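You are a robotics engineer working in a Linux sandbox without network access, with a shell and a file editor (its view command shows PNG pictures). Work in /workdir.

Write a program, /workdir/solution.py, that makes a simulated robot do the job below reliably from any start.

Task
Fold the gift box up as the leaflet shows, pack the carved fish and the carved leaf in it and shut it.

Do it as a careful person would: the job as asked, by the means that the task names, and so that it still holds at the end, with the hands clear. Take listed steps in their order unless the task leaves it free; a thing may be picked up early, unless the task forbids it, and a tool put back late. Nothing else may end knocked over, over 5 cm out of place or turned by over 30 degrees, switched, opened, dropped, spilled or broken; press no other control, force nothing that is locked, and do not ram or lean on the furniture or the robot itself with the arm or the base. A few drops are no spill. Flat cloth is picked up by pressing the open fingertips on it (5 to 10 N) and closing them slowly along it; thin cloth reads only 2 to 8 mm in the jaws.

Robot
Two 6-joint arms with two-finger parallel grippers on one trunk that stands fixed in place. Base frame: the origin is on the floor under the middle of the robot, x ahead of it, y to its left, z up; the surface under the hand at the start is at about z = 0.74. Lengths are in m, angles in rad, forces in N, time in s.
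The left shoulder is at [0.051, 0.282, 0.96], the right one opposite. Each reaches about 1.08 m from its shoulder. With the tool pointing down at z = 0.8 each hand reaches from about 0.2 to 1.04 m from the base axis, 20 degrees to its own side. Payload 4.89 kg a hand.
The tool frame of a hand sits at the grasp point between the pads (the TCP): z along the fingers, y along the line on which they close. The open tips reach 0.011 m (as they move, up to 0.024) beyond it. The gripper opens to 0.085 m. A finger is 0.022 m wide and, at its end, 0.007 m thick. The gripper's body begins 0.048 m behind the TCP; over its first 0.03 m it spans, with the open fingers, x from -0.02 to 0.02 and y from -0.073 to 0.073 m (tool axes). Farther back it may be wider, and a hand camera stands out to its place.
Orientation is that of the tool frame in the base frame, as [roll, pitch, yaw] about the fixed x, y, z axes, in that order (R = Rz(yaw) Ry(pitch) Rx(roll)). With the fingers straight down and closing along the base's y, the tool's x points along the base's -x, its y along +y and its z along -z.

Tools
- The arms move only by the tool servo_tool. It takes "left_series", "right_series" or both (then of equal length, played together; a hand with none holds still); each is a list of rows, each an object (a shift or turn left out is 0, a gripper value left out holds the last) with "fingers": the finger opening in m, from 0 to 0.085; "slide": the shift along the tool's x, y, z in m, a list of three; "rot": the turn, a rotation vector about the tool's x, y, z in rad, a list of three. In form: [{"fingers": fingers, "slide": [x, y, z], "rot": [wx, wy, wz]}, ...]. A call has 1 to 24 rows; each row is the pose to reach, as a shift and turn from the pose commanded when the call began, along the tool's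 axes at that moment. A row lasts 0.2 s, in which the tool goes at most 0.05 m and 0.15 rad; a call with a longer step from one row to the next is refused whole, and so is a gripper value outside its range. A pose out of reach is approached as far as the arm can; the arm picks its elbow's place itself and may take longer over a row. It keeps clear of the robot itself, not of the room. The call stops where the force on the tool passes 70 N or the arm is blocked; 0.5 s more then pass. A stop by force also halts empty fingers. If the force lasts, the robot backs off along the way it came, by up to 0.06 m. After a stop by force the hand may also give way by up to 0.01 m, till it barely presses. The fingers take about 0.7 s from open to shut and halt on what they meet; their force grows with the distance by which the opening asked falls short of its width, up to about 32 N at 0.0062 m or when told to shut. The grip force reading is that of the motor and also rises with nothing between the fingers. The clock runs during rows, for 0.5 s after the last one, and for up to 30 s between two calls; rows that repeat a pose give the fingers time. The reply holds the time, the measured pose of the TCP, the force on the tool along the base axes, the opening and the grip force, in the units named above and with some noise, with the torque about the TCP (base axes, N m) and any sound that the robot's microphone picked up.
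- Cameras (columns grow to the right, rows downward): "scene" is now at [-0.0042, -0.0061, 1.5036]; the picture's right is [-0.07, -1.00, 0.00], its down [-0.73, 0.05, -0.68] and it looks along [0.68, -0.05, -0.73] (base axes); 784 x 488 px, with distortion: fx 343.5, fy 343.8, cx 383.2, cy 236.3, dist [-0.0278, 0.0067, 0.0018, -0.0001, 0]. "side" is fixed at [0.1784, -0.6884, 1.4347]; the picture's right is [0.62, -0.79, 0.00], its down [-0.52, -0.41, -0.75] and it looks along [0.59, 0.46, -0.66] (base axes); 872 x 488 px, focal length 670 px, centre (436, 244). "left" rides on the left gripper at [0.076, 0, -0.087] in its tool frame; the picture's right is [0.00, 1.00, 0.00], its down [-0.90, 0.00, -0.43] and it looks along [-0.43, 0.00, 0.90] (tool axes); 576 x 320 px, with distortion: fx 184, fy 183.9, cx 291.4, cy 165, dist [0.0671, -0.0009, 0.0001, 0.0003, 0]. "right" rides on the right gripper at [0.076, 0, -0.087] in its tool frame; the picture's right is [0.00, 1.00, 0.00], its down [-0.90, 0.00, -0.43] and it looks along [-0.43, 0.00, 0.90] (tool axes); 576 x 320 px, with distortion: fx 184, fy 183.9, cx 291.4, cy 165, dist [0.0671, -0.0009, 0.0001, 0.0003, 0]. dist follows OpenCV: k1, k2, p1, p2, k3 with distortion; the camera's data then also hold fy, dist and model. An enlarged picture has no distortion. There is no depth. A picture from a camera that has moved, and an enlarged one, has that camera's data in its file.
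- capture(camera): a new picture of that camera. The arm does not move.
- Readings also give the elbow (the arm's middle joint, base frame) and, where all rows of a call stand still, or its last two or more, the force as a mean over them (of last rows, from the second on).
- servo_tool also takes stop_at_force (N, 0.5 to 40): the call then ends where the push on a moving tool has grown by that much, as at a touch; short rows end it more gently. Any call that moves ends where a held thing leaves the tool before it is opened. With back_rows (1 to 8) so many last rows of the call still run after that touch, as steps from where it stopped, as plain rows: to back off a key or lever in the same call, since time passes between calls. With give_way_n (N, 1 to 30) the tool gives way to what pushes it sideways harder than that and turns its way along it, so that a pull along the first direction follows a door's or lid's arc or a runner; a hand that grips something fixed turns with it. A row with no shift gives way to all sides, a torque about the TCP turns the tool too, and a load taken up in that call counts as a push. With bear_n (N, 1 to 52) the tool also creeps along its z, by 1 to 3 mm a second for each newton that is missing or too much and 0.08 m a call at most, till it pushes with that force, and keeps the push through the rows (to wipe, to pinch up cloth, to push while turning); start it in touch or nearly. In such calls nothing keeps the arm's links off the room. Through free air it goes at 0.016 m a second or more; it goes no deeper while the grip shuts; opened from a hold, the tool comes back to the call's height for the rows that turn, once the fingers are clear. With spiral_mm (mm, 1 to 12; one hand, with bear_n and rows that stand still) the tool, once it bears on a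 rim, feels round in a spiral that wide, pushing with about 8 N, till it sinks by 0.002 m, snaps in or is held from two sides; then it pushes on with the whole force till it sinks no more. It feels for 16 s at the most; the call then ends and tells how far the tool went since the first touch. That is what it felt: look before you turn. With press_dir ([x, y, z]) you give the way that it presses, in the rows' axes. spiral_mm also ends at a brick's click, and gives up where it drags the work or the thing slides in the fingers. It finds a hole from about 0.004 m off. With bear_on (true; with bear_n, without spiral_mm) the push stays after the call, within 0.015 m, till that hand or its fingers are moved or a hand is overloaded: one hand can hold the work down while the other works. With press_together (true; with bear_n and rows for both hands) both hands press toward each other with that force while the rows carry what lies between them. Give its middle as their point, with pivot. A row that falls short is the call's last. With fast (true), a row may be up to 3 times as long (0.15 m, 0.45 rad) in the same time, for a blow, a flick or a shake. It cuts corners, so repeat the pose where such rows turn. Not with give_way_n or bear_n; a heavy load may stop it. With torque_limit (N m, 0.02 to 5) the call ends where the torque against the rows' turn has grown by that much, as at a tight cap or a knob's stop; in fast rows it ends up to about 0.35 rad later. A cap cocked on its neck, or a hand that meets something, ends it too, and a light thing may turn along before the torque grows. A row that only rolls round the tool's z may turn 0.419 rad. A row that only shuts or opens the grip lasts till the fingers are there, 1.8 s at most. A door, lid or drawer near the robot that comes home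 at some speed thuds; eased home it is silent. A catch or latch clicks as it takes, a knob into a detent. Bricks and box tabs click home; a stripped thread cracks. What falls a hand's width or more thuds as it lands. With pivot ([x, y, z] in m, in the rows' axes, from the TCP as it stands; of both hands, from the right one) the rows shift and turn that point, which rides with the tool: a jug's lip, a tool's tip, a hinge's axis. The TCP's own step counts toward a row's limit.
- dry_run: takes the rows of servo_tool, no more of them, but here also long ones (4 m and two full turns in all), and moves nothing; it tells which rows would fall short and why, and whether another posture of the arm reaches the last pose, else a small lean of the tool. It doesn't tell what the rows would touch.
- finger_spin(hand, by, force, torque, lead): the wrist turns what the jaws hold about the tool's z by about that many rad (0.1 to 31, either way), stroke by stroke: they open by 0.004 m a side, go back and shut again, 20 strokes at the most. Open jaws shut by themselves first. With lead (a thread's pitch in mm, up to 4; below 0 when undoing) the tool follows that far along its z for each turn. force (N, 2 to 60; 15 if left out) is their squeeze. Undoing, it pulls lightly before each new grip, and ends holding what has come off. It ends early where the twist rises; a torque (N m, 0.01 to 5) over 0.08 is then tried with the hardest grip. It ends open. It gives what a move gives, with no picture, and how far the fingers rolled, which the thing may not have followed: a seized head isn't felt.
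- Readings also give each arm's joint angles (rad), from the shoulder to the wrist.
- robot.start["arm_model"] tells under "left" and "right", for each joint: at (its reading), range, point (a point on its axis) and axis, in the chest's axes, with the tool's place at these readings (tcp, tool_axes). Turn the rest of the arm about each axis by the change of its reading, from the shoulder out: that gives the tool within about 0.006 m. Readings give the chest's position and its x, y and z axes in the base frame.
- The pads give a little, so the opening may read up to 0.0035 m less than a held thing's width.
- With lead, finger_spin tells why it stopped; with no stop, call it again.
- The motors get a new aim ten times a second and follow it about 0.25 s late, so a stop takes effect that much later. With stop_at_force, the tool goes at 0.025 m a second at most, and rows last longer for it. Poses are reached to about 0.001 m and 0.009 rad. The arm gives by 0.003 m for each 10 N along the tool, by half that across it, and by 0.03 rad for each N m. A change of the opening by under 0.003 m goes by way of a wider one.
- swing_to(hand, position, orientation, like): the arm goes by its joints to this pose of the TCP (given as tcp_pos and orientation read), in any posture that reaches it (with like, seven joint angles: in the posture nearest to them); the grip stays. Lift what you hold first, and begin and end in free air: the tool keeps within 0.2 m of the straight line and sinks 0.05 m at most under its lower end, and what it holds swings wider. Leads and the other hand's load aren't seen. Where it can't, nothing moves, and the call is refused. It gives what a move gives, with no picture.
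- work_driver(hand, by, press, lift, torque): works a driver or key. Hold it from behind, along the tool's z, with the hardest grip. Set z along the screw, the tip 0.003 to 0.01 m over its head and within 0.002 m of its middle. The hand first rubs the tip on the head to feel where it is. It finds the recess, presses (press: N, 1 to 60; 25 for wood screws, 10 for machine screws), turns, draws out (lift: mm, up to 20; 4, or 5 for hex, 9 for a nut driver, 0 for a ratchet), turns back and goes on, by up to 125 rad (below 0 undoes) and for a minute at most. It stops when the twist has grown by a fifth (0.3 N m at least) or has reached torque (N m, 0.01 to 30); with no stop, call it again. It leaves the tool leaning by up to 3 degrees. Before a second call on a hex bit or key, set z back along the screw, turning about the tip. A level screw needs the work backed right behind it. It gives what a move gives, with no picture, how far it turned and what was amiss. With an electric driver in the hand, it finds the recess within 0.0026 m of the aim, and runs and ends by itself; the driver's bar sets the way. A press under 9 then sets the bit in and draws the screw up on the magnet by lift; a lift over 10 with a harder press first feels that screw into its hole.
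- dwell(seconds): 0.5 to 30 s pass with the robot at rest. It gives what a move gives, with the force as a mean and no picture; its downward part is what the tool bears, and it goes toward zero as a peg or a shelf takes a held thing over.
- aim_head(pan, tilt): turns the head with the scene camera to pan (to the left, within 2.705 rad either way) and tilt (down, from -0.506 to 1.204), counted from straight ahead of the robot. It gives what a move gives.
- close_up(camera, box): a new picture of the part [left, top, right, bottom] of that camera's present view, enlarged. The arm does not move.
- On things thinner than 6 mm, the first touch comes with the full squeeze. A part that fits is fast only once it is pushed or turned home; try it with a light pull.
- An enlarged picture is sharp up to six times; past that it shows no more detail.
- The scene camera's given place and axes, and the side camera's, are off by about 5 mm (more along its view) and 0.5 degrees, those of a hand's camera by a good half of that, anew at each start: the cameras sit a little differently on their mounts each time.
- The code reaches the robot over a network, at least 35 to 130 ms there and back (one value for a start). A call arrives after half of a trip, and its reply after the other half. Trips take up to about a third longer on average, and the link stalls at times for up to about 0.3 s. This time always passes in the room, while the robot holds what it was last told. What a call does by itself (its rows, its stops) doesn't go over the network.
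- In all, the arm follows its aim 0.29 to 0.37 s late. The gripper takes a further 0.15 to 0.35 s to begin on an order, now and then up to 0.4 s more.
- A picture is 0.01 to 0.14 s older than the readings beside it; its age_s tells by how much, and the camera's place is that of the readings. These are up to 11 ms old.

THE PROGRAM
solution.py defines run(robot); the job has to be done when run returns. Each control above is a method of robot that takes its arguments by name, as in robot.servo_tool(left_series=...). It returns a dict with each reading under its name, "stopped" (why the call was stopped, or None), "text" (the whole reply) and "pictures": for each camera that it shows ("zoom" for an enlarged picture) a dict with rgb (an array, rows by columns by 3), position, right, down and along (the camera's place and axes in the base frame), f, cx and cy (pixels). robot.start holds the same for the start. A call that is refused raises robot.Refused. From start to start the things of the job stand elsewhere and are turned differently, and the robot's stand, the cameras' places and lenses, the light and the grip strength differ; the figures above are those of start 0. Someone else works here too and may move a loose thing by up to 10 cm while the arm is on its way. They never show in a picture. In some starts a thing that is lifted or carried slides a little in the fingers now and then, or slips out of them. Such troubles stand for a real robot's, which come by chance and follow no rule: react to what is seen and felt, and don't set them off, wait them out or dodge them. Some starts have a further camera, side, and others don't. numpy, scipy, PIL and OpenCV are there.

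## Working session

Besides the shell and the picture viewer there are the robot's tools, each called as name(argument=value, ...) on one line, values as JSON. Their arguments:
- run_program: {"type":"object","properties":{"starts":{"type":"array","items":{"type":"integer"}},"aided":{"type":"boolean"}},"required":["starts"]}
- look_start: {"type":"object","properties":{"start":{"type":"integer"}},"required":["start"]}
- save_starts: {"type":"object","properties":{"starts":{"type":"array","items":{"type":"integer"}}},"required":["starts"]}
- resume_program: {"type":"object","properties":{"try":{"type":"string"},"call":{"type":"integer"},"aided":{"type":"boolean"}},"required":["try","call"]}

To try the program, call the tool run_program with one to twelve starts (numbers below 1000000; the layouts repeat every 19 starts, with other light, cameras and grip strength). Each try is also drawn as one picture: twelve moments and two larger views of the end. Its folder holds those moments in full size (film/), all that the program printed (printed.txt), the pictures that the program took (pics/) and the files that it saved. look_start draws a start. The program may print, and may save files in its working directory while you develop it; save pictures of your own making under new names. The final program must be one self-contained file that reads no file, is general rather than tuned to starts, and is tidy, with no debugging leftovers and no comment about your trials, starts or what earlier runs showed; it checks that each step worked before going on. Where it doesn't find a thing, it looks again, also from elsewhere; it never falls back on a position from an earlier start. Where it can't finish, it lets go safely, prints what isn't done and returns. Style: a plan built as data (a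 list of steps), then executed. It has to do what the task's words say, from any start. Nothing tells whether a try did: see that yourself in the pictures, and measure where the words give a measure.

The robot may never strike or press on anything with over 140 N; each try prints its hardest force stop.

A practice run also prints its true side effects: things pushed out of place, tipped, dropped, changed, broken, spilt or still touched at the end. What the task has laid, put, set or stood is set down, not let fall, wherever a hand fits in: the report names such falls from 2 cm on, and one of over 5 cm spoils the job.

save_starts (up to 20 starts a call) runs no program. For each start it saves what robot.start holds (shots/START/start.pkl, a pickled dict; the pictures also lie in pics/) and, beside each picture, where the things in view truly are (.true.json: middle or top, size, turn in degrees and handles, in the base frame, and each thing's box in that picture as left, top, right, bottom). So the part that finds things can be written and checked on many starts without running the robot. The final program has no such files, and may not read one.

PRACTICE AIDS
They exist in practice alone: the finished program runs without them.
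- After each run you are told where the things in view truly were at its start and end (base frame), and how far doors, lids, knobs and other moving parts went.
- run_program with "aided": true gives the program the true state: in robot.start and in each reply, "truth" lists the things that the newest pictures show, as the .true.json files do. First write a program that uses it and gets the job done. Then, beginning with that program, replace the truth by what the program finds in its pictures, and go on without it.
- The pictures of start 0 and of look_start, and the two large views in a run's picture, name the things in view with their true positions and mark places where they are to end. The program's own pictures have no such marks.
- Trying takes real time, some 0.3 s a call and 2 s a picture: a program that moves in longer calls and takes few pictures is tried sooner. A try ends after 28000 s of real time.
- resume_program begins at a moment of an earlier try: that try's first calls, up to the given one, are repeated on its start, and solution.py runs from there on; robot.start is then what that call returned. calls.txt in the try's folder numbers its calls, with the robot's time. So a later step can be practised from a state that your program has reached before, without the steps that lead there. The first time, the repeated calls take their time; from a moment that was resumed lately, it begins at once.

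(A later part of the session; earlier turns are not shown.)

run_program(starts=[2014,3020,3045,3009,3034,3037,3004,3031,3028], aided=true)

```text
start 2014: the program ran to its end; ended at 429 s after 221 calls; force stops 0; side effects: none; picture: runs/056_start2014/film.png
truly, at the start (base frame, m): gift box middle [0.763, -0.146, 0.741], turned 99.0 degrees; carved fish middle [0.705, 0.243, 0.758], turned -173.0 degrees; gift box inside top [0.761, -0.147, 0.743], turned 99.0 degrees; carved leaf middle [0.717, 0.16, 0.758], turned -173.0 degrees; gift box lid flap middle [0.513, -0.185, 0.741], turned to 0.0 degrees (shut 90.0, open 0.0); gift box lid middle [0.592, -0.173, 0.741], turned to -0.0 degrees (shut 90.0, open 0.0); gift box left lid wing middle [0.604, -0.271, 0.741], turned to 0.0 degrees (shut 90.0, open 0.0); gift box right lid wing middle [0.574, -0.076, 0.741], turned to 0.0 degrees (shut 90.0, open 0.0); gift box back wall middle [0.675, -0.16, 0.741], turned to -0.0 degrees (shut 90.0, open 0.0); gift box left back ear middle [0.692, -0.268, 0.741], turned to 0.0 degrees (shut 90.0, open 0.0); gift box right back ear middle [0.659, -0.052, 0.741], turned to 0.0 degrees (shut 90.0, open 0.0); order board middle [0.71, 0.201, 0.744], turned -173.0 degrees; duster middle [0.636, 0.449, 0.758], its own corners [[0.697, 0.511, 0.741], [0.738, 0.393, 0.753], [0.51, 0.388, 0.741], [0.594, 0.556, 0.741]], 34% lying open; gift box left side middle [0.78, -0.254, 0.741], turned to 0.0 degrees (shut 90.0, open 0.0); gift box right side middle [0.746, -0.038, 0.741], turned to 0.0 degrees (shut 90.0, open 0.0); orange t-shirt middle [0.841, 0.427, 0.783], its own corners (two of the hem, then the upper outer ends) [[0.85, 0.333, 0.744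], [0.824, 0.437, 0.742], [0.969, 0.347, 0.752], [0.775, 0.362, 0.741]], the middle of its top edge [0.874, 0.537, 0.744], 12% lying open
truly, at the end (base frame, m): gift box middle [0.581, -0.09, 0.741], turned -91.0 degrees; carved fish middle [0.579, -0.126, 0.752], turned 151.0 degrees; gift box inside top [0.582, -0.091, 0.743], turned -91.0 degrees; carved leaf middle [0.583, -0.052, 0.752], turned 149.0 degrees; duster middle [0.636, 0.449, 0.758], its own corners [[0.697, 0.511, 0.741], [0.738, 0.393, 0.753], [0.51, 0.388, 0.741], [0.594, 0.556, 0.741]], 34% lying open; gift box right lid wing middle [0.581, -0.173, 0.77], turned to 87.4 degrees (shut 90.0, open 0.0); gift box right side middle [0.58, -0.177, 0.764], turned to 89.1 degrees (shut 90.0, open 0.0); gift box right front ear middle [0.517, -0.148, 0.764], turned to 89.6 degrees (shut 90.0, open 0.0); gift box right back ear middle [0.642, -0.153, 0.764], turned to 92.5 degrees (shut 90.0, open 0.0); gift box wall top middle [0.517, -0.09, 0.787], turned to 89.4 degrees (shut 90.0, open 0.0); gift box lid flap middle [0.524, -0.09, 0.769], turned to 91.1 degrees (shut 90.0, open 0.0); gift box front wall middle [0.514, -0.09, 0.764], turned to 89.3 degrees (shut 90.0, open 0.0); gift box lid middle [0.585, -0.091, 0.787], turned to 89.0 degrees (shut 90.0, open 0.0); gift box inner wall middle [0.521, -0.09, 0.764], turned to 89.7 degrees (shut 90.0, open 0.0); order board middle [0.71, 0.201, 0.744], turned -173.0 degrees; orange t-shirt middle [0.841, 0.427, 0.783], its own corners (two of the hem, then the upper outer ends) [[0.85, 0.333, 0.744], [0.824, 0.437, 0.742], [0.969, 0.347, 0.752], [0.775, 0.362, 0.741]], the middle of its top edge [0.874, 0.537, 0.744], 12% lying open
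truly, parts that move: gift box lid flap turns from 90 (shut) to 0 (open) degrees: 0 at the start, 0 to 115.1 on the way, 91.1 at the end; gift box lid turns from 90 (shut) to 0 (open) degrees: -0 at the start, -0.3 to 89 on the way, 89 at the end; gift box left lid wing turns from 90 (shut) to 0 (open) degrees: 0 at the start, 0 to 103.5 on the way, 87.4 at the end; gift box right lid wing turns from 90 (shut) to 0 (open) degrees: 0 at the start, -0.4 to 97.1 on the way, 87.4 at the end; gift box back wall turns from 90 (shut) to 0 (open) degrees: -0 at the start, -1.1 to 90.6 on the way, 90.6 at the end; gift box left back ear turns from 90 (shut) to 0 (open) degrees: 0 at the start, -78.8 to 172 on the way, 91.1 at the end; gift box right back ear turns from 90 (shut) to 0 (open) degrees: 0 at the start, -78.9 to 172 on the way, 92.5 at the end; gift box left side turns from 90 (shut) to 0 (open) degrees: 0 at the start, -0.1 to 161.3 on the way, 89.1 at the end

start 3020: the program ran to its end; ended at 444 s after 222 calls; force stops 0; side effects: none; picture: runs/056_start3020/film.png
truly, at the start (base frame, m): gift box middle [0.725, 0.017, 0.741], turned -83.0 degrees; carved fish middle [0.627, 0.278, 0.758], turned -104.0 degrees; gift box inside top [0.726, 0.018, 0.743], turned -83.0 degrees; carved leaf middle [0.709, 0.258, 0.758], turned -104.0 degrees; gift box right front ear middle [0.647, -0.102, 0.741], turned to -0.0 degrees (shut 90.0, open 0.0); gift box right side middle [0.738, -0.091, 0.741], turned to 0.0 degrees (shut 90.0, open 0.0); duster middle [0.686, 0.499, 0.758], its own corners [[0.747, 0.561, 0.741], [0.788, 0.443, 0.753], [0.56, 0.438, 0.741], [0.644, 0.606, 0.741]], 34% lying open; gift box right back ear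 middle [0.826, -0.08, 0.741], turned to 0.0 degrees (shut 90.0, open 0.0); order board middle [0.668, 0.267, 0.744], turned -104.0 degrees; orange t-shirt middle [0.891, 0.477, 0.783], its own corners (two of the hem, then the upper outer ends) [[0.9, 0.383, 0.744], [0.874, 0.487, 0.742], [1.019, 0.397, 0.752], [0.825, 0.412, 0.741]], the middle of its top edge [0.924, 0.587, 0.744], 12% lying open; gift box front wall middle [0.636, 0.006, 0.741], turned to -0.0 degrees (shut 90.0, open 0.0); gift box wall top middle [0.61, 0.003, 0.741], turned to -0.0 degrees (shut 90.0, open 0.0); gift box inner wall middle [0.585, 0.0, 0.741], turned to 0.0 degrees (shut 90.0, open 0.0); gift box right lid wing middle [0.912, -0.059, 0.741], turned to 0.0 degrees (shut 90.0, open 0.0); gift box back wall middle [0.813, 0.029, 0.741], turned to -0.0 degrees (shut 90.0, open 0.0); gift box left side middle [0.711, 0.126, 0.741], turned to 0.0 degrees (shut 90.0, open 0.0)
truly, at the end (base frame, m): gift box middle [0.627, -0.029, 0.741], turned -90.0 degrees; carved fish middle [0.626, -0.069, 0.752], turned 150.0 degrees; gift box inside top [0.628, -0.029, 0.743], turned -90.0 degrees; carved leaf middle [0.629, 0.008, 0.752], turned -30.0 degrees; duster middle [0.686, 0.499, 0.758], its own corners [[0.747, 0.561, 0.741], [0.788, 0.443, 0.753], [0.56, 0.438, 0.741], [0.644, 0.606, 0.741]], 34% lying open; order board middle [0.668, 0.267, 0.744], turned -104.0 degrees; gift box right side middle [0.626, -0.116, 0.764], turned to 89.1 degrees (shut 90.0, open 0.0); gift box right lid wing middle [0.628, -0.112, 0.769], turned to 87.4 degrees (shut 90.0, open 0.0); gift box right front ear middle [0.563, -0.087, 0.764], turned to 89.6 degrees (shut 90.0, open 0.0)
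truly, parts that move: gift box right front ear turns from 90 (shut) to 0 (open) degrees: -0 at the start, -78.9 to 157.9 on the way, 89.6 at the end; gift box right side turns from 90 (shut) to 0 (open) degrees: 0 at the start, -0.1 to 161.3 on the way, 89.1 at the end; gift box right back ear turns from 90 (shut) to 0 (open) degrees: 0 at the start, -78.9 to 172 on the way, 92.6 at the end; gift box front wall turns from 90 (shut) to 0 (open) degrees: -0 at the start, -0 to 90.6 on the way, 89.3 at the end; gift box wall top turns from 90 (shut) to 0 (open) degrees: -0 at the start, -0 to 114.7 on the way, 88.3 at the end; gift box inner wall turns from 90 (shut) to 0 (open) degrees: 0 at the start, 0 to 105.2 on the way, 90.7 at the end; gift box right lid wing turns from 90 (shut) to 0 (open) degrees: 0 at the start, -0.2 to 97.4 on the way, 87.4 at the end; gift box back wall turns from 90 (shut) to 0 (open) degrees: -0 at the start, -1.1 to 90.6 on the way, 90.6 at the end

start 3045: the program ran to its end; ended at 444 s after 226 calls; force stops 0; side effects: none; picture: runs/056_start3045/film.png
truly, at the start (base frame, m): gift box middle [0.697, -0.148, 0.741], turned -113.0 degrees; carved fish middle [0.797, 0.194, 0.758], turned -149.0 degrees; gift box inside top [0.698, -0.149, 0.743], turned -113.0 degrees; carved leaf middle [0.842, 0.123, 0.758], turned -149.0 degrees; gift box right front ear middle [0.569, -0.212, 0.741], turned to -0.0 degrees (shut 90.0, open 0.0); gift box right side middle [0.654, -0.249, 0.741], turned to 0.0 degrees (shut 90.0, open 0.0); gift box front wall middle [0.614, -0.113, 0.741], turned to -0.0 degrees (shut 90.0, open 0.0); gift box wall top middle [0.591, -0.103, 0.741], turned to -0.0 degrees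 (shut 90.0, open 0.0); gift box inner wall middle [0.567, -0.093, 0.741], turned to 0.0 degrees (shut 90.0, open 0.0); duster middle [0.686, 0.399, 0.758], its own corners [[0.747, 0.461, 0.741], [0.788, 0.343, 0.753], [0.56, 0.338, 0.741], [0.644, 0.506, 0.741]], 34% lying open; gift box right back ear middle [0.735, -0.283, 0.741], turned to 0.0 degrees (shut 90.0, open 0.0); gift box left front ear middle [0.655, -0.012, 0.741], turned to -0.0 degrees (shut 90.0, open 0.0); gift box back wall middle [0.779, -0.183, 0.741], turned to -0.0 degrees (shut 90.0, open 0.0); gift box left side middle [0.739, -0.048, 0.741], turned to 0.0 degrees (shut 90.0, open 0.0); gift box right lid wing middle [0.82, -0.308, 0.741], turned to 0.0 degrees (shut 90.0, open 0.0); gift box left back ear middle [0.821, -0.083, 0.741], turned to 0.0 degrees (shut 90.0, open 0.0)
truly, at the end (base frame, m): gift box middle [0.634, -0.105, 0.741], turned -91.0 degrees; carved fish middle [0.634, -0.142, 0.752], turned 149.0 degrees; gift box inside top [0.636, -0.105, 0.743], turned -91.0 degrees; carved leaf middle [0.64, -0.067, 0.752], turned 149.0 degrees; duster middle [0.686, 0.399, 0.758], its own corners [[0.747, 0.461, 0.741], [0.788, 0.343, 0.753], [0.56, 0.338, 0.741], [0.644, 0.506, 0.741]], 34% lying open; gift box right front ear middle [0.57, -0.162, 0.764], turned to 89.6 degrees (shut 90.0, open 0.0); gift box right side middle [0.632, -0.192, 0.764], turned to 89.1 degrees (shut 90.0, open 0.0); gift box right lid wing middle [0.634, -0.188, 0.769], turned to 87.4 degrees (shut 90.0, open 0.0); gift box wall top middle [0.571, -0.104, 0.787], turned to 88.0 degrees (shut 90.0, open 0.0); gift box front wall middle [0.568, -0.104, 0.764], turned to 89.3 degrees (shut 90.0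, open 0.0); gift box lid flap middle [0.578, -0.104, 0.768], turned to 90.5 degrees (shut 90.0, open 0.0); gift box inner wall middle [0.575, -0.104, 0.765], turned to 91.1 degrees (shut 90.0, open 0.0); gift box right back ear middle [0.696, -0.168, 0.764], turned to 91.4 degrees (shut 90.0, open 0.0); gift box lid middle [0.639, -0.105, 0.786], turned to 89.8 degrees (shut 90.0, open 0.0)
truly, parts that move: gift box right front ear turns from 90 (shut) to 0 (open) degrees: -0 at the start, -78.9 to 161 on the way, 89.6 at the end; gift box right side turns from 90 (shut) to 0 (open) degrees: 0 at the start, 0 to 161.3 on the way, 89.1 at the end; gift box front wall turns from 90 (shut) to 0 (open) degrees: -0 at the start, -0 to 90.6 on the way, 89.3 at the end; gift box wall top turns from 90 (shut) to 0 (open) degrees: -0 at the start, -0 to 117.8 on the way, 88 at the end; gift box inner wall turns from 90 (shut) to 0 (open) degrees: 0 at the start, 0 to 108.7 on the way, 91.1 at the end; gift box right back ear turns from 90 (shut) to 0 (open) degrees: 0 at the start, -78.8 to 172 on the way, 91.4 at the end; gift box left front ear turns from 90 (shut) to 0 (open) degrees: -0 at the start, -78.8 to 158.2 on the way, 89.6 at the end; gift box back wall turns from 90 (shut) to 0 (open) degrees: -0 at the start, -1.1 to 90.6 on the way, 90.6 at the end

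start 3009: the program ran to its end; ended at 428 s after 225 calls; force stops 0; side effects: none; picture: runs/056_start3009/film.png
truly, at the start (base frame, m): gift box middle [0.58, -0.108, 0.741], turned -78.0 degrees; carved fish middle [0.581, 0.277, 0.758], turned 93.0 degrees; gift box inside top [0.582, -0.107, 0.743], turned -78.0 degrees; carved leaf middle [0.497, 0.271, 0.758], turned 93.0 degrees; order board middle [0.539, 0.275, 0.744], turned 93.0 degrees; duster middle [0.586, 0.449, 0.758], its own corners [[0.647, 0.511, 0.741], [0.688, 0.393, 0.753], [0.46, 0.388, 0.741], [0.544, 0.556, 0.741]], 34% lying open; gift box front wall middle [0.493, -0.126, 0.741], turned to -0.0 degrees (shut 90.0, open 0.0); gift box wall top middle [0.467, -0.131, 0.741], turned to -0.0 degrees (shut 90.0, open 0.0); gift box inner wall middle [0.443, -0.137, 0.741], turned to -0.0 degrees (shut 90.0, open 0.0); gift box right side middle [0.603, -0.214, 0.741], turned to 0.0 degrees (shut 90.0, open 0.0); gift box right front ear middle [0.513, -0.233, 0.741], turned to -0.0 degrees (shut 90.0, open 0.0); gift box left side middle [0.558, -0.001, 0.741], turned to 0.0 degrees (shut 90.0, open 0.0); gift box back wall middle [0.668, -0.089, 0.741], turned to -0.0 degrees (shut 90.0, open 0.0); orange t-shirt middle [0.791, 0.427, 0.783], its own corners (two of the hem, then the upper outer ends) [[0.8, 0.333, 0.744], [0.774, 0.437, 0.742], [0.919, 0.347, 0.752], [0.725, 0.362, 0.741]], the middle of its top edge [0.824, 0.537, 0.744], 12% lying open; gift box left front ear middle [0.468, -0.02, 0.741], turned to -0.0 degrees (shut 90.0, open 0.0); gift box right back ear middle [0.689, -0.196, 0.741], turned to 0.0 degrees (shut 90.0, open 0.0)
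truly, at the end (base frame, m): gift box middle [0.525, -0.026, 0.741], turned -90.0 degrees; carved fish middle [0.522, -0.063, 0.752], turned 150.0 degrees; gift box inside top [0.527, -0.026, 0.743], turned -90.0 degrees; carved leaf middle [0.524, 0.008, 0.752], turned 152.0 degrees; duster middle [0.586, 0.449, 0.758], its own corners [[0.647, 0.511, 0.741], [0.688, 0.393, 0.753], [0.46, 0.388, 0.741], [0.544, 0.556, 0.741]], 34% lying open; order board middle [0.539, 0.275, 0.744], turned 93.0 degrees; orange t-shirt middle [0.791, 0.427, 0.783], its own corners (two of the hem, then the upper outer ends) [[0.8, 0.333, 0.744], [0.774, 0.437, 0.742], [0.919, 0.347, 0.752], [0.725, 0.362, 0.741]], the middle of its top edge [0.824, 0.537, 0.744], 12% lying open; gift box right lid wing middle [0.527, -0.109, 0.77], turned to 87.4 degrees (shut 90.0, open 0.0); gift box right side middle [0.525, -0.113, 0.764], turned to 89.0 degrees (shut 90.0, open 0.0); gift box right front ear middle [0.462, -0.085, 0.764], turned to 89.6 degrees (shut 90.0, open 0.0); gift box right back ear middle [0.588, -0.088, 0.764], turned to 90.4 degrees (shut 90.0, open 0.0); gift box left side middle [0.525, 0.06, 0.764], turned to 89.0 degrees (shut 90.0, open 0.0); gift box left lid wing middle [0.527, 0.056, 0.77], turned to 87.4 degrees (shut 90.0, open 0.0); gift box wall top middle [0.461, -0.027, 0.787], turned to 87.6 degrees (shut 90.0, open 0.0)
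truly, parts that move: gift box front wall turns from 90 (shut) to 0 (open) degrees: -0 at the start, -0 to 90.6 on the way, 89.3 at the end; gift box wall top turns from 90 (shut) to 0 (open) degrees: -0 at the start, -0 to 116.3 on the way, 87.6 at the end; gift box inner wall turns from 90 (shut) to 0 (open) degrees: -0 at the start, -0 to 109.6 on the way, 91.5 at the end; gift box right side turns from 90 (shut) to 0 (open) degrees: 0 at the start, 0 to 161.5 on the way, 89 at the end; gift box right front ear turns from 90 (shut) to 0 (open) degrees: -0 at the start, -78.9 to 156.2 on the way, 89.6 at the end; gift box left side turns from 90 (shut) to 0 (open) degrees: 0 at the start, -0.1 to 161.5 on the way, 89 at the end; gift box back wall turns from 90 (shut) to 0 (open) degrees: -0 at the start, -1.2 to 90.6 on the way, 90.5 at the end; gift box left front ear turns from 90 (shut) to 0 (open) degrees: -0 at the start, -78.9 to 159.1 on the way, 89.6 at the end

start 3034: the program ran to its end; ended at 470 s after 239 calls; force stops 0; side effects: none; picture: runs/056_start3034/film.png
truly, at the start (base frame, m): gift box middle [0.581, -0.143, 0.741], turned -110.0 degrees; carved fish middle [0.552, 0.091, 0.758], turned -51.0 degrees; gift box inside top [0.582, -0.144, 0.743], turned -110.0 degrees; carved leaf middle [0.617, 0.145, 0.758], turned -51.0 degrees; duster middle [0.586, 0.349, 0.758], its own corners [[0.647, 0.411, 0.741], [0.688, 0.293, 0.753], [0.46, 0.288, 0.741], [0.544, 0.456, 0.741]], 34% lying open; box leaflet middle [0.886, -0.507, 0.873], turned -77.0 degrees; gift box right lid wing middle [0.712, -0.297, 0.741], turned to 0.0 degrees (shut 90.0, open 0.0); orange t-shirt middle [0.791, 0.327, 0.783],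 its own corners (two of the hem, then the upper outer ends) [[0.8, 0.233, 0.744], [0.774, 0.337, 0.742], [0.919, 0.247, 0.752], [0.725, 0.262, 0.741]], the middle of its top edge [0.824, 0.437, 0.744], 12% lying open; gift box right back ear middle [0.626, -0.276, 0.741], turned to 0.0 degrees (shut 90.0, open 0.0); order board middle [0.585, 0.117, 0.744], turned -51.0 degrees; gift box lid middle [0.743, -0.203, 0.741], turned to -0.0 degrees (shut 90.0, open 0.0); gift box lid flap middle [0.818, -0.231, 0.741], turned to 0.0 degrees (shut 90.0, open 0.0); gift box right side middle [0.543, -0.246, 0.741], turned to 0.0 degrees (shut 90.0, open 0.0); gift box back wall middle [0.664, -0.174, 0.741], turned to -0.0 degrees (shut 90.0, open 0.0); gift box left front ear middle [0.532, -0.009, 0.741], turned to -0.0 degrees (shut 90.0, open 0.0); gift box left lid wing middle [0.78, -0.112, 0.741], turned to 0.0 degrees (shut 90.0, open 0.0)
truly, at the end (base frame, m): gift box middle [0.527, -0.156, 0.741], turned -96.0 degrees; carved fish middle [0.528, -0.193, 0.752], turned -36.0 degrees; gift box inside top [0.528, -0.157, 0.743], turned -96.0 degrees; carved leaf middle [0.529, -0.118, 0.752], turned -35.0 degrees; duster middle [0.586, 0.349, 0.758], its own corners [[0.647, 0.411, 0.741], [0.688, 0.293, 0.753], [0.46, 0.288, 0.741], [0.544, 0.456, 0.741]], 34% lying open; gift box right lid wing middle [0.52, -0.239, 0.77], turned to 87.5 degrees (shut 90.0, open 0.0); gift box right side middle [0.517, -0.243, 0.764], turned to 89.2 degrees (shut 90.0, open 0.0); gift box right front ear middle [0.457, -0.207, 0.764], turned to 89.6 degrees (shut 90.0, open 0.0); gift box right back ear middle [0.583, -0.225, 0.764], turned to 89.5 degrees (shut 90.0, open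 0.0); gift box lid middle [0.532, -0.157, 0.787], turned to 90.3 degrees (shut 90.0, open 0.0); gift box wall top middle [0.464, -0.149, 0.786], turned to 90.9 degrees (shut 90.0, open 0.0); gift box lid flap middle [0.471, -0.15, 0.769], turned to 89.6 degrees (shut 90.0, open 0.0); gift box inner wall middle [0.467, -0.15, 0.764], turned to 88.2 degrees (shut 90.0, open 0.0); gift box front wall middle [0.46, -0.149, 0.764], turned to 89.3 degrees (shut 90.0, open 0.0); gift box back wall middle [0.593, -0.164, 0.764], turned to 89.5 degrees (shut 90.0, open 0.0); orange t-shirt middle [0.791, 0.327, 0.783], its own corners (two of the hem, then the upper outer ends) [[0.8, 0.233, 0.744], [0.774, 0.337, 0.742], [0.919, 0.247, 0.752], [0.725, 0.262, 0.741]], the middle of its top edge [0.824, 0.437, 0.744], 12% lying open
truly, parts that move: gift box right lid wing turns from 90 (shut) to 0 (open) degrees: 0 at the start, -0.2 to 100.5 on the way, 87.5 at the end; gift box right back ear turns from 90 (shut) to 0 (open) degrees: 0 at the start, -78.9 to 172.1 on the way, 89.5 at the end; gift box lid turns from 90 (shut) to 0 (open) degrees: -0 at the start, -0.3 to 90.3 on the way, 90.3 at the end; gift box lid flap turns from 90 (shut) to 0 (open) degrees: 0 at the start, 0 to 121.2 on the way, 89.6 at the end; gift box right side turns from 90 (shut) to 0 (open) degrees: 0 at the start, -0.1 to 161.5 on the way, 89.2 at the end; gift box back wall turns from 90 (shut) to 0 (open) degrees: -0 at the start, -1.2 to 90.6 on the way, 89.5 at the end; gift box left front ear turns from 90 (shut) to 0 (open) degrees: -0 at the start, -78.9 to 161.7 on the way, 89.6 at the end; gift box left lid wing turns from 90 (shut) to 0 (open) degrees: 0 at the start, -0.1 to 106.3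 on the way, 87.5 at the end

start 3037: the program ran to its end; ended at 445 s after 219 calls; force stops 0; side effects: none; picture: runs/056_start3037/film.png
truly, at the start (base frame, m): gift box middle [0.695, -0.155, 0.741], turned -72.0 degrees; carved fish middle [0.701, 0.079, 0.758], turned -4.0 degrees; gift box inside top [0.697, -0.154, 0.743], turned -72.0 degrees; carved leaf middle [0.705, 0.163, 0.758], turned -4.0 degrees; gift box inner wall middle [0.561, -0.197, 0.741], turned to -0.0 degrees (shut 90.0, open 0.0); gift box right front ear middle [0.641, -0.286, 0.741], turned to -0.0 degrees (shut 90.0, open 0.0); gift box wall top middle [0.586, -0.19, 0.741], turned to -0.0 degrees (shut 90.0, open 0.0); gift box front wall middle [0.61, -0.182, 0.741], turned to -0.0 degrees (shut 90.0, open 0.0); gift box right side middle [0.728, -0.259, 0.741], turned to 0.0 degrees (shut 90.0, open 0.0); gift box left front ear middle [0.575, -0.079, 0.741], turned to -0.0 degrees (shut 90.0, open 0.0); order board middle [0.704, 0.121, 0.744], turned -4.0 degrees; gift box left side middle [0.662, -0.051, 0.741], turned to 0.0 degrees (shut 90.0, open 0.0); duster middle [0.686, 0.399, 0.758], its own corners [[0.747, 0.461, 0.741], [0.788, 0.343, 0.753], [0.56, 0.338, 0.741], [0.644, 0.506, 0.741]], 34% lying open; gift box right back ear middle [0.813, -0.232, 0.741], turned to 0.0 degrees (shut 90.0, open 0.0); gift box back wall middle [0.78, -0.128, 0.741], turned to -0.0 degrees (shut 90.0, open 0.0); gift box left back ear middle [0.747, -0.024, 0.741], turned to 0.0 degrees (shut 90.0, open 0.0)
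truly, at the end (base frame, m): gift box middle [0.628, -0.16, 0.741], turned -91.0 degrees; carved fish middle [0.634, -0.197, 0.752], turned -30.0 degrees; gift box inside top [0.63, -0.16, 0.743], turned -91.0 degrees; carved leaf middle [0.63, -0.119, 0.752], turned -29.0 degrees; gift box right front ear middle [0.564, -0.218, 0.764], turned to 89.6 degrees (shut 90.0, open 0.0); duster middle [0.686, 0.399, 0.758], its own corners [[0.747, 0.461, 0.741], [0.788, 0.343, 0.753], [0.56, 0.338, 0.741], [0.644, 0.506, 0.741]], 34% lying open; gift box right lid wing middle [0.629, -0.243, 0.769], turned to 87.5 degrees (shut 90.0, open 0.0); gift box right side middle [0.627, -0.247, 0.764], turned to 89.2 degrees (shut 90.0, open 0.0); gift box wall top middle [0.565, -0.159, 0.787], turned to 89.7 degrees (shut 90.0, open 0.0); gift box front wall middle [0.561, -0.159, 0.764], turned to 89.3 degrees (shut 90.0, open 0.0); gift box lid flap middle [0.572, -0.159, 0.767], turned to 90.1 degrees (shut 90.0, open 0.0); gift box inner wall middle [0.568, -0.159, 0.764], turned to 89.4 degrees (shut 90.0, open 0.0); gift box lid middle [0.633, -0.16, 0.786], turned to 90.1 degrees (shut 90.0, open 0.0); gift box right back ear middle [0.69, -0.222, 0.764], turned to 91.5 degrees (shut 90.0, open 0.0); gift box left front ear middle [0.565, -0.101, 0.764], turned to 89.6 degrees (shut 90.0, open 0.0); gift box back wall middle [0.694, -0.161, 0.764], turned to 90.5 degrees (shut 90.0, open 0.0)
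truly, parts that move: gift box inner wall turns from 90 (shut) to 0 (open) degrees: -0 at the start, -0 to 109.2 on the way, 89.4 at the end; gift box right front ear turns from 90 (shut) to 0 (open) degrees: -0 at the start, -78.9 to 157.2 on the way, 89.6 at the end; gift box wall top turns from 90 (shut) to 0 (open) degrees: -0 at the start, -0 to 117.8 on the way, 89.7 at the end; gift box front wall turns from 90 (shut) to 0 (open) degrees: -0 at the start, -0 to 90.6 on the way, 89.3 at the end; gift box right side turns from 90 (shut) to 0 (open) degrees: 0 at the start, 0 to 161.4 on the way, 89.2 at the end; gift box left front ear turns from 90 (shut) to 0 (open) degrees: -0 at the start, -78.4 to 158.9 on the way, 89.6 at the end; gift box left side turns from 90 (shut) to 0 (open) degrees: 0 at the start, -0.1 to 161 on the way, 89.2 at the end; gift box right back ear turns from 90 (shut) to 0 (open) degrees: 0 at the start, -78.9 to 172.1 on the way, 91.5 at the end

start 3004: the program ran to its end; ended at 404 s after 208 calls; force stops 0; side effects: none; picture: runs/056_start3004/film.png
truly, at the start (base frame, m): gift box middle [0.727, -0.179, 0.741], turned -98.0 degrees; carved fish middle [0.675, 0.096, 0.758], turned -63.0 degrees; gift box inside top [0.728, -0.179, 0.743], turned -98.0 degrees; carved leaf middle [0.748, 0.136, 0.758], turned -63.0 degrees; gift box right side middle [0.711, -0.287, 0.741], turned to 0.0 degrees (shut 90.0, open 0.0); gift box right back ear middle [0.799, -0.299, 0.741], turned to 0.0 degrees (shut 90.0, open 0.0); gift box right front ear middle [0.62, -0.274, 0.741], turned to -0.0 degrees (shut 90.0, open 0.0); order board middle [0.712, 0.115, 0.744], turned -63.0 degrees; gift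 box right lid wing middle [0.887, -0.301, 0.741], turned to 0.0 degrees (shut 90.0, open 0.0); gift box back wall middle [0.815, -0.191, 0.741], turned to -0.0 degrees (shut 90.0, open 0.0); duster middle [0.686, 0.349, 0.758], its own corners [[0.747, 0.412, 0.741], [0.788, 0.293, 0.753], [0.56, 0.288, 0.741], [0.644, 0.456, 0.741]], 34% lying open; gift box front wall middle [0.638, -0.167, 0.741], turned to -0.0 degrees (shut 90.0, open 0.0); gift box wall top middle [0.612, -0.163, 0.741], turned to -0.0 degrees (shut 90.0, open 0.0); gift box inner wall middle [0.587, -0.159, 0.741], turned to 0.0 degrees (shut 90.0, open 0.0); gift box lid middle [0.898, -0.203, 0.741], turned to -0.0 degrees (shut 90.0, open 0.0); gift box left front ear middle [0.651, -0.058, 0.741], turned to -0.0 degrees (shut 90.0, open 0.0)
truly, at the end (base frame, m): gift box middle [0.635, -0.181, 0.741], turned -90.0 degrees; carved fish middle [0.644, -0.218, 0.752], turned -28.0 degrees; gift box inside top [0.637, -0.181, 0.743], turned -90.0 degrees; carved leaf middle [0.637, -0.143, 0.752], turned -31.0 degrees; gift box right front ear middle [0.572, -0.239, 0.764], turned to 89.6 degrees (shut 90.0, open 0.0); gift box right lid wing middle [0.637, -0.264, 0.77], turned to 87.5 degrees (shut 90.0, open 0.0); gift box right side middle [0.635, -0.268, 0.764], turned to 89.2 degrees (shut 90.0, open 0.0); duster middle [0.686, 0.349, 0.758], its own corners [[0.747, 0.412, 0.741], [0.788, 0.293, 0.753], [0.56, 0.288, 0.741], [0.644, 0.456, 0.741]], 34% lying open; gift box wall top middle [0.572, -0.181, 0.787], turned to 90.3 degrees (shut 90.0, open 0.0); gift box lid flap middle [0.579, -0.181, 0.769], turned to 91.0 degrees (shut 90.0, open 0.0); gift box front wall middle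 [0.569, -0.181, 0.764], turned to 89.3 degrees (shut 90.0, open 0.0); gift box inner wall middle [0.576, -0.181, 0.764], turned to 88.8 degrees (shut 90.0, open 0.0); gift box lid middle [0.64, -0.181, 0.787], turned to 89.2 degrees (shut 90.0, open 0.0); gift box right back ear middle [0.697, -0.243, 0.764], turned to 92.3 degrees (shut 90.0, open 0.0); gift box left front ear middle [0.572, -0.122, 0.764], turned to 89.6 degrees (shut 90.0, open 0.0); gift box back wall middle [0.702, -0.181, 0.764], turned to 90.6 degrees (shut 90.0, open 0.0)
truly, parts that move: gift box right side turns from 90 (shut) to 0 (open) degrees: 0 at the start, -0.2 to 161.1 on the way, 89.2 at the end; gift box right back ear turns from 90 (shut) to 0 (open) degrees: 0 at the start, -78.8 to 172 on the way, 92.3 at the end; gift box right front ear turns from 90 (shut) to 0 (open) degrees: -0 at the start, -78.8 to 158.1 on the way, 89.6 at the end; gift box right lid wing turns from 90 (shut) to 0 (open) degrees: 0 at the start, -0.2 to 97.4 on the way, 87.5 at the end; gift box back wall turns from 90 (shut) to 0 (open) degrees: -0 at the start, -1.1 to 90.6 on the way, 90.6 at the end; gift box front wall turns from 90 (shut) to 0 (open) degrees: -0 at the start, -0 to 90.6 on the way, 89.3 at the end; gift box wall top turns from 90 (shut) to 0 (open) degrees: -0 at the start, -0 to 116.8 on the way, 90.3 at the end; gift box inner wall turns from 90 (shut) to 0 (open) degrees: 0 at the start, 0 to 105.8 on the way, 88.8 at the end

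start 3031: the program ran to its end; ended at 407 s after 209 calls; force stops 0; side effects: none; picture: runs/056_start3031/film.png
truly, at the start (base frame, m): gift box middle [0.719, -0.056, 0.741], turned -64.0 degrees; carved fish middle [0.676, 0.267, 0.758], turned 177.0 degrees; gift box inside top [0.721, -0.055, 0.743], turned -64.0 degrees; carved leaf middle [0.673, 0.183, 0.758], turned 177.0 degrees; gift box right front ear middle [0.683, -0.194, 0.741], turned to -0.0 degrees (shut 90.0, open 0.0); gift box inner wall middle [0.592, -0.117, 0.741], turned to 0.0 degrees (shut 90.0, open 0.0); gift box wall top middle [0.615, -0.106, 0.741], turned to -0.0 degrees (shut 90.0, open 0.0); gift box front wall middle [0.639, -0.095, 0.741], turned to -0.0 degrees (shut 90.0, open 0.0); order board middle [0.673, 0.225, 0.744], turned 177.0 degrees; gift box right side middle [0.766, -0.154, 0.741], turned to 0.0 degrees (shut 90.0, open 0.0); duster middle [0.636, 0.449, 0.758], its own corners [[0.697, 0.511, 0.741], [0.738, 0.393, 0.753], [0.51, 0.388, 0.741], [0.594, 0.556, 0.741]], 34% lying open; gift box left front ear middle [0.589, 0.003, 0.741], turned to -0.0 degrees (shut 90.0, open 0.0); orange t-shirt middle [0.841, 0.427, 0.783], its own corners (two of the hem, then the upper outer ends) [[0.85, 0.333, 0.744], [0.824, 0.437, 0.742], [0.969, 0.347, 0.752], [0.775, 0.362, 0.741]], the middle of its top edge [0.874, 0.537, 0.744], 12% lying open; gift box left side middle [0.672, 0.043, 0.741], turned to 0.0 degrees (shut 90.0, open 0.0); gift box right back ear middle [0.846, -0.116, 0.741], turned to 0.0 degrees (shut 90.0, open 0.0); gift box left back ear middle [0.752, 0.081, 0.741], turned to 0.0 degrees (shut 90.0, open 0.0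)
truly, at the end (base frame, m): gift box middle [0.578, -0.059, 0.741], turned -91.0 degrees; carved fish middle [0.577, -0.093, 0.752], turned 149.0 degrees; gift box inside top [0.58, -0.059, 0.743], turned -91.0 degrees; carved leaf middle [0.582, -0.021, 0.752], turned 150.0 degrees; duster middle [0.636, 0.449, 0.758], its own corners [[0.697, 0.511, 0.741], [0.738, 0.393, 0.753], [0.51, 0.388, 0.741], [0.594, 0.556, 0.741]], 34% lying open; gift box right lid wing middle [0.579, -0.141, 0.77], turned to 87.4 degrees (shut 90.0, open 0.0); gift box right side middle [0.577, -0.145, 0.764], turned to 89.0 degrees (shut 90.0, open 0.0); order board middle [0.673, 0.225, 0.744], turned 177.0 degrees; gift box right front ear middle [0.514, -0.116, 0.764], turned to 89.6 degrees (shut 90.0, open 0.0); gift box right back ear middle [0.639, -0.121, 0.764], turned to 92.4 degrees (shut 90.0, open 0.0); gift box wall top middle [0.515, -0.058, 0.787], turned to 87.0 degrees (shut 90.0, open 0.0); orange t-shirt middle [0.841, 0.427, 0.783], its own corners (two of the hem, then the upper outer ends) [[0.85, 0.333, 0.744], [0.824, 0.437, 0.742], [0.969, 0.347, 0.752], [0.775, 0.362, 0.741]], the middle of its top edge [0.874, 0.537, 0.744], 12% lying open; gift box lid flap middle [0.522, -0.058, 0.769], turned to 90.9 degrees (shut 90.0, open 0.0); gift box front wall middle [0.511, -0.058, 0.764], turned to 89.3 degrees (shut 90.0, open 0.0); gift box lid middle [0.583, -0.059, 0.787], turned to 89.3 degrees (shut 90.0, open 0.0); gift box inner wall middle [0.518, -0.058, 0.765], turned to 92.1 degrees (shut 90.0, open 0.0)
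truly, parts that move: gift box right front ear turns from 90 (shut) to 0 (open) degrees: -0 at the start, -78.9 to 158 on the way, 89.6 at the end; gift box inner wall turns from 90 (shut) to 0 (open) degrees: 0 at the start, 0 to 111 on the way, 92.1 at the end; gift box wall top turns from 90 (shut) to 0 (open) degrees: -0 at the start, -0 to 117.5 on the way, 87 at the end; gift box front wall turns from 90 (shut) to 0 (open) degrees: -0 at the start, -0 to 90.6 on the way, 89.3 at the end; gift box right side turns from 90 (shut) to 0 (open) degrees: 0 at the start, -0.1 to 161.4 on the way, 89 at the end; gift box left front ear turns from 90 (shut) to 0 (open) degrees: -0 at the start, -78.9 to 156.9 on the way, 89.6 at the end; gift box left side turns from 90 (shut) to 0 (open) degrees: 0 at the start, -0.1 to 161.5 on the way, 89 at the end; gift box right back ear turns from 90 (shut) to 0 (open) degrees: 0 at the start, -78.8 to 172 on the way, 92.4 at the end

start 3028: the program ran to its end; ended at 416 s after 213 calls; force stops 0; side effects: none; picture: runs/056_start3028/film.png
truly, at the start (base frame, m): gift box middle [0.58, -0.108, 0.741], turned -78.0 degrees; carved fish middle [0.581, 0.277, 0.758], turned 93.0 degrees; gift box inside top [0.582, -0.107, 0.743], turned -78.0 degrees; carved leaf middle [0.497, 0.271, 0.758], turned 93.0 degrees; orange t-shirt middle [0.791, 0.427, 0.783], its own corners (two of the hem, then the upper outer ends) [[0.8, 0.333, 0.744], [0.774, 0.437, 0.742], [0.919, 0.347, 0.752], [0.725, 0.362, 0.741]], the middle of its top edge [0.824, 0.537, 0.744], 12% lying open; order board middle [0.539, 0.275, 0.744], turned 93.0 degrees; duster middle [0.586, 0.449, 0.758], its own corners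 [[0.647, 0.511, 0.741], [0.688, 0.393, 0.753], [0.46, 0.388, 0.741], [0.544, 0.556, 0.741]], 34% lying open; gift box right front ear middle [0.513, -0.233, 0.741], turned to -0.0 degrees (shut 90.0, open 0.0); gift box front wall middle [0.493, -0.126, 0.741], turned to -0.0 degrees (shut 90.0, open 0.0); gift box wall top middle [0.467, -0.131, 0.741], turned to -0.0 degrees (shut 90.0, open 0.0); gift box right side middle [0.603, -0.214, 0.741], turned to 0.0 degrees (shut 90.0, open 0.0); gift box inner wall middle [0.443, -0.137, 0.741], turned to -0.0 degrees (shut 90.0, open 0.0); gift box right back ear middle [0.689, -0.196, 0.741], turned to 0.0 degrees (shut 90.0, open 0.0); gift box back wall middle [0.668, -0.089, 0.741], turned to -0.0 degrees (shut 90.0, open 0.0); gift box left lid wing middle [0.732, 0.025, 0.741], turned to 0.0 degrees (shut 90.0, open 0.0); gift box left front ear middle [0.468, -0.02, 0.741], turned to -0.0 degrees (shut 90.0, open 0.0)
truly, at the end (base frame, m): gift box middle [0.529, -0.029, 0.741], turned -90.0 degrees; carved fish middle [0.526, -0.064, 0.752], turned 152.0 degrees; gift box inside top [0.531, -0.029, 0.743], turned -90.0 degrees; carved leaf middle [0.531, 0.007, 0.752], turned 152.0 degrees; duster middle [0.586, 0.449, 0.758], its own corners [[0.647, 0.511, 0.741], [0.688, 0.393, 0.753], [0.46, 0.388, 0.741], [0.544, 0.556, 0.741]], 34% lying open; order board middle [0.539, 0.275, 0.744], turned 93.0 degrees; orange t-shirt middle [0.791, 0.427, 0.783], its own corners (two of the hem, then the upper outer ends) [[0.8, 0.333, 0.744], [0.774, 0.437, 0.742], [0.919, 0.347, 0.752], [0.725, 0.362, 0.741]], the middle of its top edge [0.824, 0.537, 0.744], 12% lying open; gift box right lid wing middle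 [0.53, -0.112, 0.77], turned to 87.5 degrees (shut 90.0, open 0.0); gift box right side middle [0.528, -0.116, 0.764], turned to 89.4 degrees (shut 90.0, open 0.0); gift box right front ear middle [0.465, -0.087, 0.764], turned to 89.6 degrees (shut 90.0, open 0.0); gift box right back ear middle [0.591, -0.091, 0.764], turned to 90.7 degrees (shut 90.0, open 0.0); gift box left side middle [0.529, 0.057, 0.764], turned to 89.4 degrees (shut 90.0, open 0.0); gift box left lid wing middle [0.531, 0.053, 0.77], turned to 87.5 degrees (shut 90.0, open 0.0); gift box wall top middle [0.465, -0.029, 0.786], turned to 91.4 degrees (shut 90.0, open 0.0); gift box lid middle [0.533, -0.029, 0.787], turned to 89.1 degrees (shut 90.0, open 0.0)
truly, parts that move: gift box right front ear turns from 90 (shut) to 0 (open) degrees: -0 at the start, -78.9 to 158.9 on the way, 89.6 at the end; gift box front wall turns from 90 (shut) to 0 (open) degrees: -0 at the start, -0 to 90.6 on the way, 89.3 at the end; gift box wall top turns from 90 (shut) to 0 (open) degrees: -0 at the start, -0 to 117.5 on the way, 91.4 at the end; gift box right side turns from 90 (shut) to 0 (open) degrees: 0 at the start, 0 to 161.6 on the way, 89.4 at the end; gift box inner wall turns from 90 (shut) to 0 (open) degrees: -0 at the start, -0 to 104.4 on the way, 87.7 at the end; gift box right back ear turns from 90 (shut) to 0 (open) degrees: 0 at the start, -78.8 to 172 on the way, 90.7 at the end; gift box back wall turns from 90 (shut) to 0 (open) degrees: -0 at the start, -1.1 to 90.6 on the way, 90.6 at the end; gift box left lid wing turns from 90 (shut) to 0 (open) degrees: 0 at the start, 0 to 104.7 on the way, 87.5 at the end
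```

```bash
cd /workdir; ./S 056; grep -h "FAILED\|Could not" runs/056_*/log.txt | cut -c1-200; for d in runs/056_*; do echo $d $(grep -h "see " $d/log.txt | awk '{print $2,$3}' | tr '\n' ' '); done; for d in runs/056_*; do echo $(grep -ho "check [a-z ]* [0-9-]* [0-9-]*" $d/log.txt | awk '{print $NF}' | tr '\n' ' ') $(grep -ho "ajar {.*}" $d/log.txt); done
```

```text
22:23:46
## runs/056_start2014
      1 [219 429s] : fish[35. 0. 12.] leaf[-39. 3. 12.] box[-0.6 1.8 1. ] -0.4/0 LID89 FLAP91 RW87
      1 The box is folded, packed and shut.
## runs/056_start3004
      1 [206 404s] : fish[36. 10. 12.] leaf[-39. 2. 12.] box[-0.8 0.5 1. ] 0.2/0 BW91 LID89 FLAP91 RW88
      1 The box is folded, packed and shut.
## runs/056_start3009
      1 [223 428s] : fish[37. -1. 12.] leaf[-34. 1. 12.] box[0. 2.3 1. ] -0.1/0 LW87 RW87
      1 The box is folded, packed and shut.
## runs/056_start3020
      1 [220 443s] : fish[40. 1. 12.] leaf[-37. 4. 12.] box[-0.2 1.7 1. ] 0.3/0 RW87
      1 The box is folded, packed and shut.
## runs/056_start3028
      1 [211 415s] : fish[35. -2. 12.] leaf[-36. 3. 12.] box[-0. 0.9 1. ] 0.1/0 LID89 LW88 RW88
      1 The box is folded, packed and shut.
## runs/056_start3031
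      1 [207 407s] : fish[34. 1. 12.] leaf[-38. 5. 12.] box[0. 1.4 1. ] -0.4/0 LID89 FLAP91 RW87
      1 The box is folded, packed and shut.
## runs/056_start3034
      1 [215 429s] : fish[37. 7. 12.] leaf[-39. -1. 12.] box[0.5 1.1 1. ] 0.2/0 BW85 LID78 FLAP89 RW87
      1 FAILED tuck the flap in and shut the lid StepFailed('the lid stands ajar') check_shut(job, hand)
      1 Could not tuck the flap in and shut the lid: the lid stands ajar.
      1 [237 469s] : fish[37. 6. 12.] leaf[-38. -1. 12.] box[0. 0.9 1. ] 0.6/0 BW90 LID90 FLAP90 RW88
      1 The box is folded, packed and shut.
## runs/056_start3037
      1 [217 445s] : fish[38. 8. 12.] leaf[-40. 3. 12.] box[0.6 1.4 1. ] -0.2/0 BW90 LID90 FLAP90 RW88
      1 The box is folded, packed and shut.
## runs/056_start3045
      1 Could not pack the leaf: the leaf is not in the jaws.
      1 [224 444s] : fish[38. 1. 12.] leaf[-38. 5. 12.] box[ 0.6 -0.3 1. ] 0.5/0 LID90 FLAP90 RW87
      1 The box is folded, packed and shut.
FAILED tuck the flap in and shut the lid StepFailed('the lid stands ajar') check_shut(job, hand)
Could not tuck the flap in and shut the lid: the lid stands ajar.
FAILED pack the leaf StepFailed('the leaf is not in the jaws') pick(job, hand, name, frame, grip)
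Could not pack the leaf: the leaf is not in the jaws.
runs/056_start2014 fish 0.81 fish 0.92 fish 0.76 fish 0.92 leaf 0.86 leaf 0.94 leaf 0.77 leaf 0.93
runs/056_start3004 fish 0.79 fish 0.95 fish 0.73 fish 0.93 leaf 0.75 leaf 0.95 leaf 0.72 leaf 0.92
runs/056_start3009 fish 0.75 fish 0.48 fish 0.51 fish 0.55 fish 0.57 fish 0.52 fish 0.54 fish 0.58 fish 0.49 fish 0.59 fish 0.56 fish 0.48 fish 0.90 fish 0.92 fish 0.78 fish 0.94 leaf 0.85 leaf 0.93 leaf 0.76 leaf 0.93
runs/056_start3020 fish 0.53 fish 0.58 fish 0.50 fish 0.57 fish 0.55 fish 0.48 fish 0.58 fish 0.63 fish 0.49 fish 0.60 fish 0.62 fish 0.53 fish 0.91 fish 0.91 fish 0.69 fish 0.91 leaf 0.71 leaf 0.93 leaf 0.62 leaf 0.90
runs/056_start3028 fish 0.71 fish 0.94 fish 0.78 fish 0.92 leaf 0.80 leaf 0.93 leaf 0.73 leaf 0.93
runs/056_start3031 fish 0.81 fish 0.94 fish 0.77 fish 0.92 leaf 0.88 leaf 0.94 leaf 0.75 leaf 0.92
runs/056_start3034 fish 0.81 fish 0.94 fish 0.76 fish 0.95 leaf 0.75 leaf 0.94 leaf 0.72 leaf 0.94
runs/056_start3037 fish 0.52 fish 0.60 fish 0.54 fish 0.57 fish 0.49 fish 0.54 fish 0.54 fish 0.83 fish 0.95 fish 0.72 fish 0.94 leaf 0.90 leaf 0.94 leaf 0.75 leaf 0.93
runs/056_start3045 fish 0.76 fish 0.90 fish 0.74 fish 0.91 leaf 0.77 leaf 0.94 leaf 0.81 leaf 0.94 leaf 0.72 leaf 0.83
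2985 5155 825 1050 532 1367 10781 1863 1239 ajar {0: 11559, 2: 11501, 4: 11370, 6: 11230, 9: 11007, 12: 10774}
2549 6196 1053 1124 494 1805 12488 1610 1001 ajar {0: 9630, 2: 9553, 4: 9420, 6: 9285, 9: 9061, 12: 8842}
3173 3923 647 710 597 643 10455 1581 1414 ajar {0: 10298, 2: 10234, 4: 10106, 6: 9972, 9: 9759, 12: 9559}
3330 3935 734 1152 620 1504 9631 1487 1365 ajar {0: 8009, 2: 7930, 4: 7802, 6: 7665, 9: 7455, 12: 7245}
3669 4302 746 803 644 782 11512 1760 1579 ajar {0: 11683, 2: 11604, 4: 11466, 6: 11324, 9: 11093, 12: 10861}
3230 4248 729 1038 563 1338 10580 1550 1269 ajar {0: 11222, 2: 11163, 4: 11030, 6: 10891, 9: 10688, 12: 10466}
2807 5074 778 1065 497 1021 10451 1646 976 1629 1156 ajar {0: 10936, 2: 10956, 4: 11021, 6: 11088, 9: 11198, 12: 11312} ajar {0: 11124, 2: 11048, 4: 10912, 6: 10781, 9: 10582, 12: 10382}
2842 6110 1046 1002 551 1801 13308 1669 1131 ajar {0: 10617, 2: 10537, 4: 10399, 6: 10261, 9: 10051, 12: 9830}
3092 5418 934 1213 589 1792 11369 1752 1178 ajar {0: 11102, 2: 11042, 4: 10913, 6: 10767, 9: 10565, 12: 10344}
```

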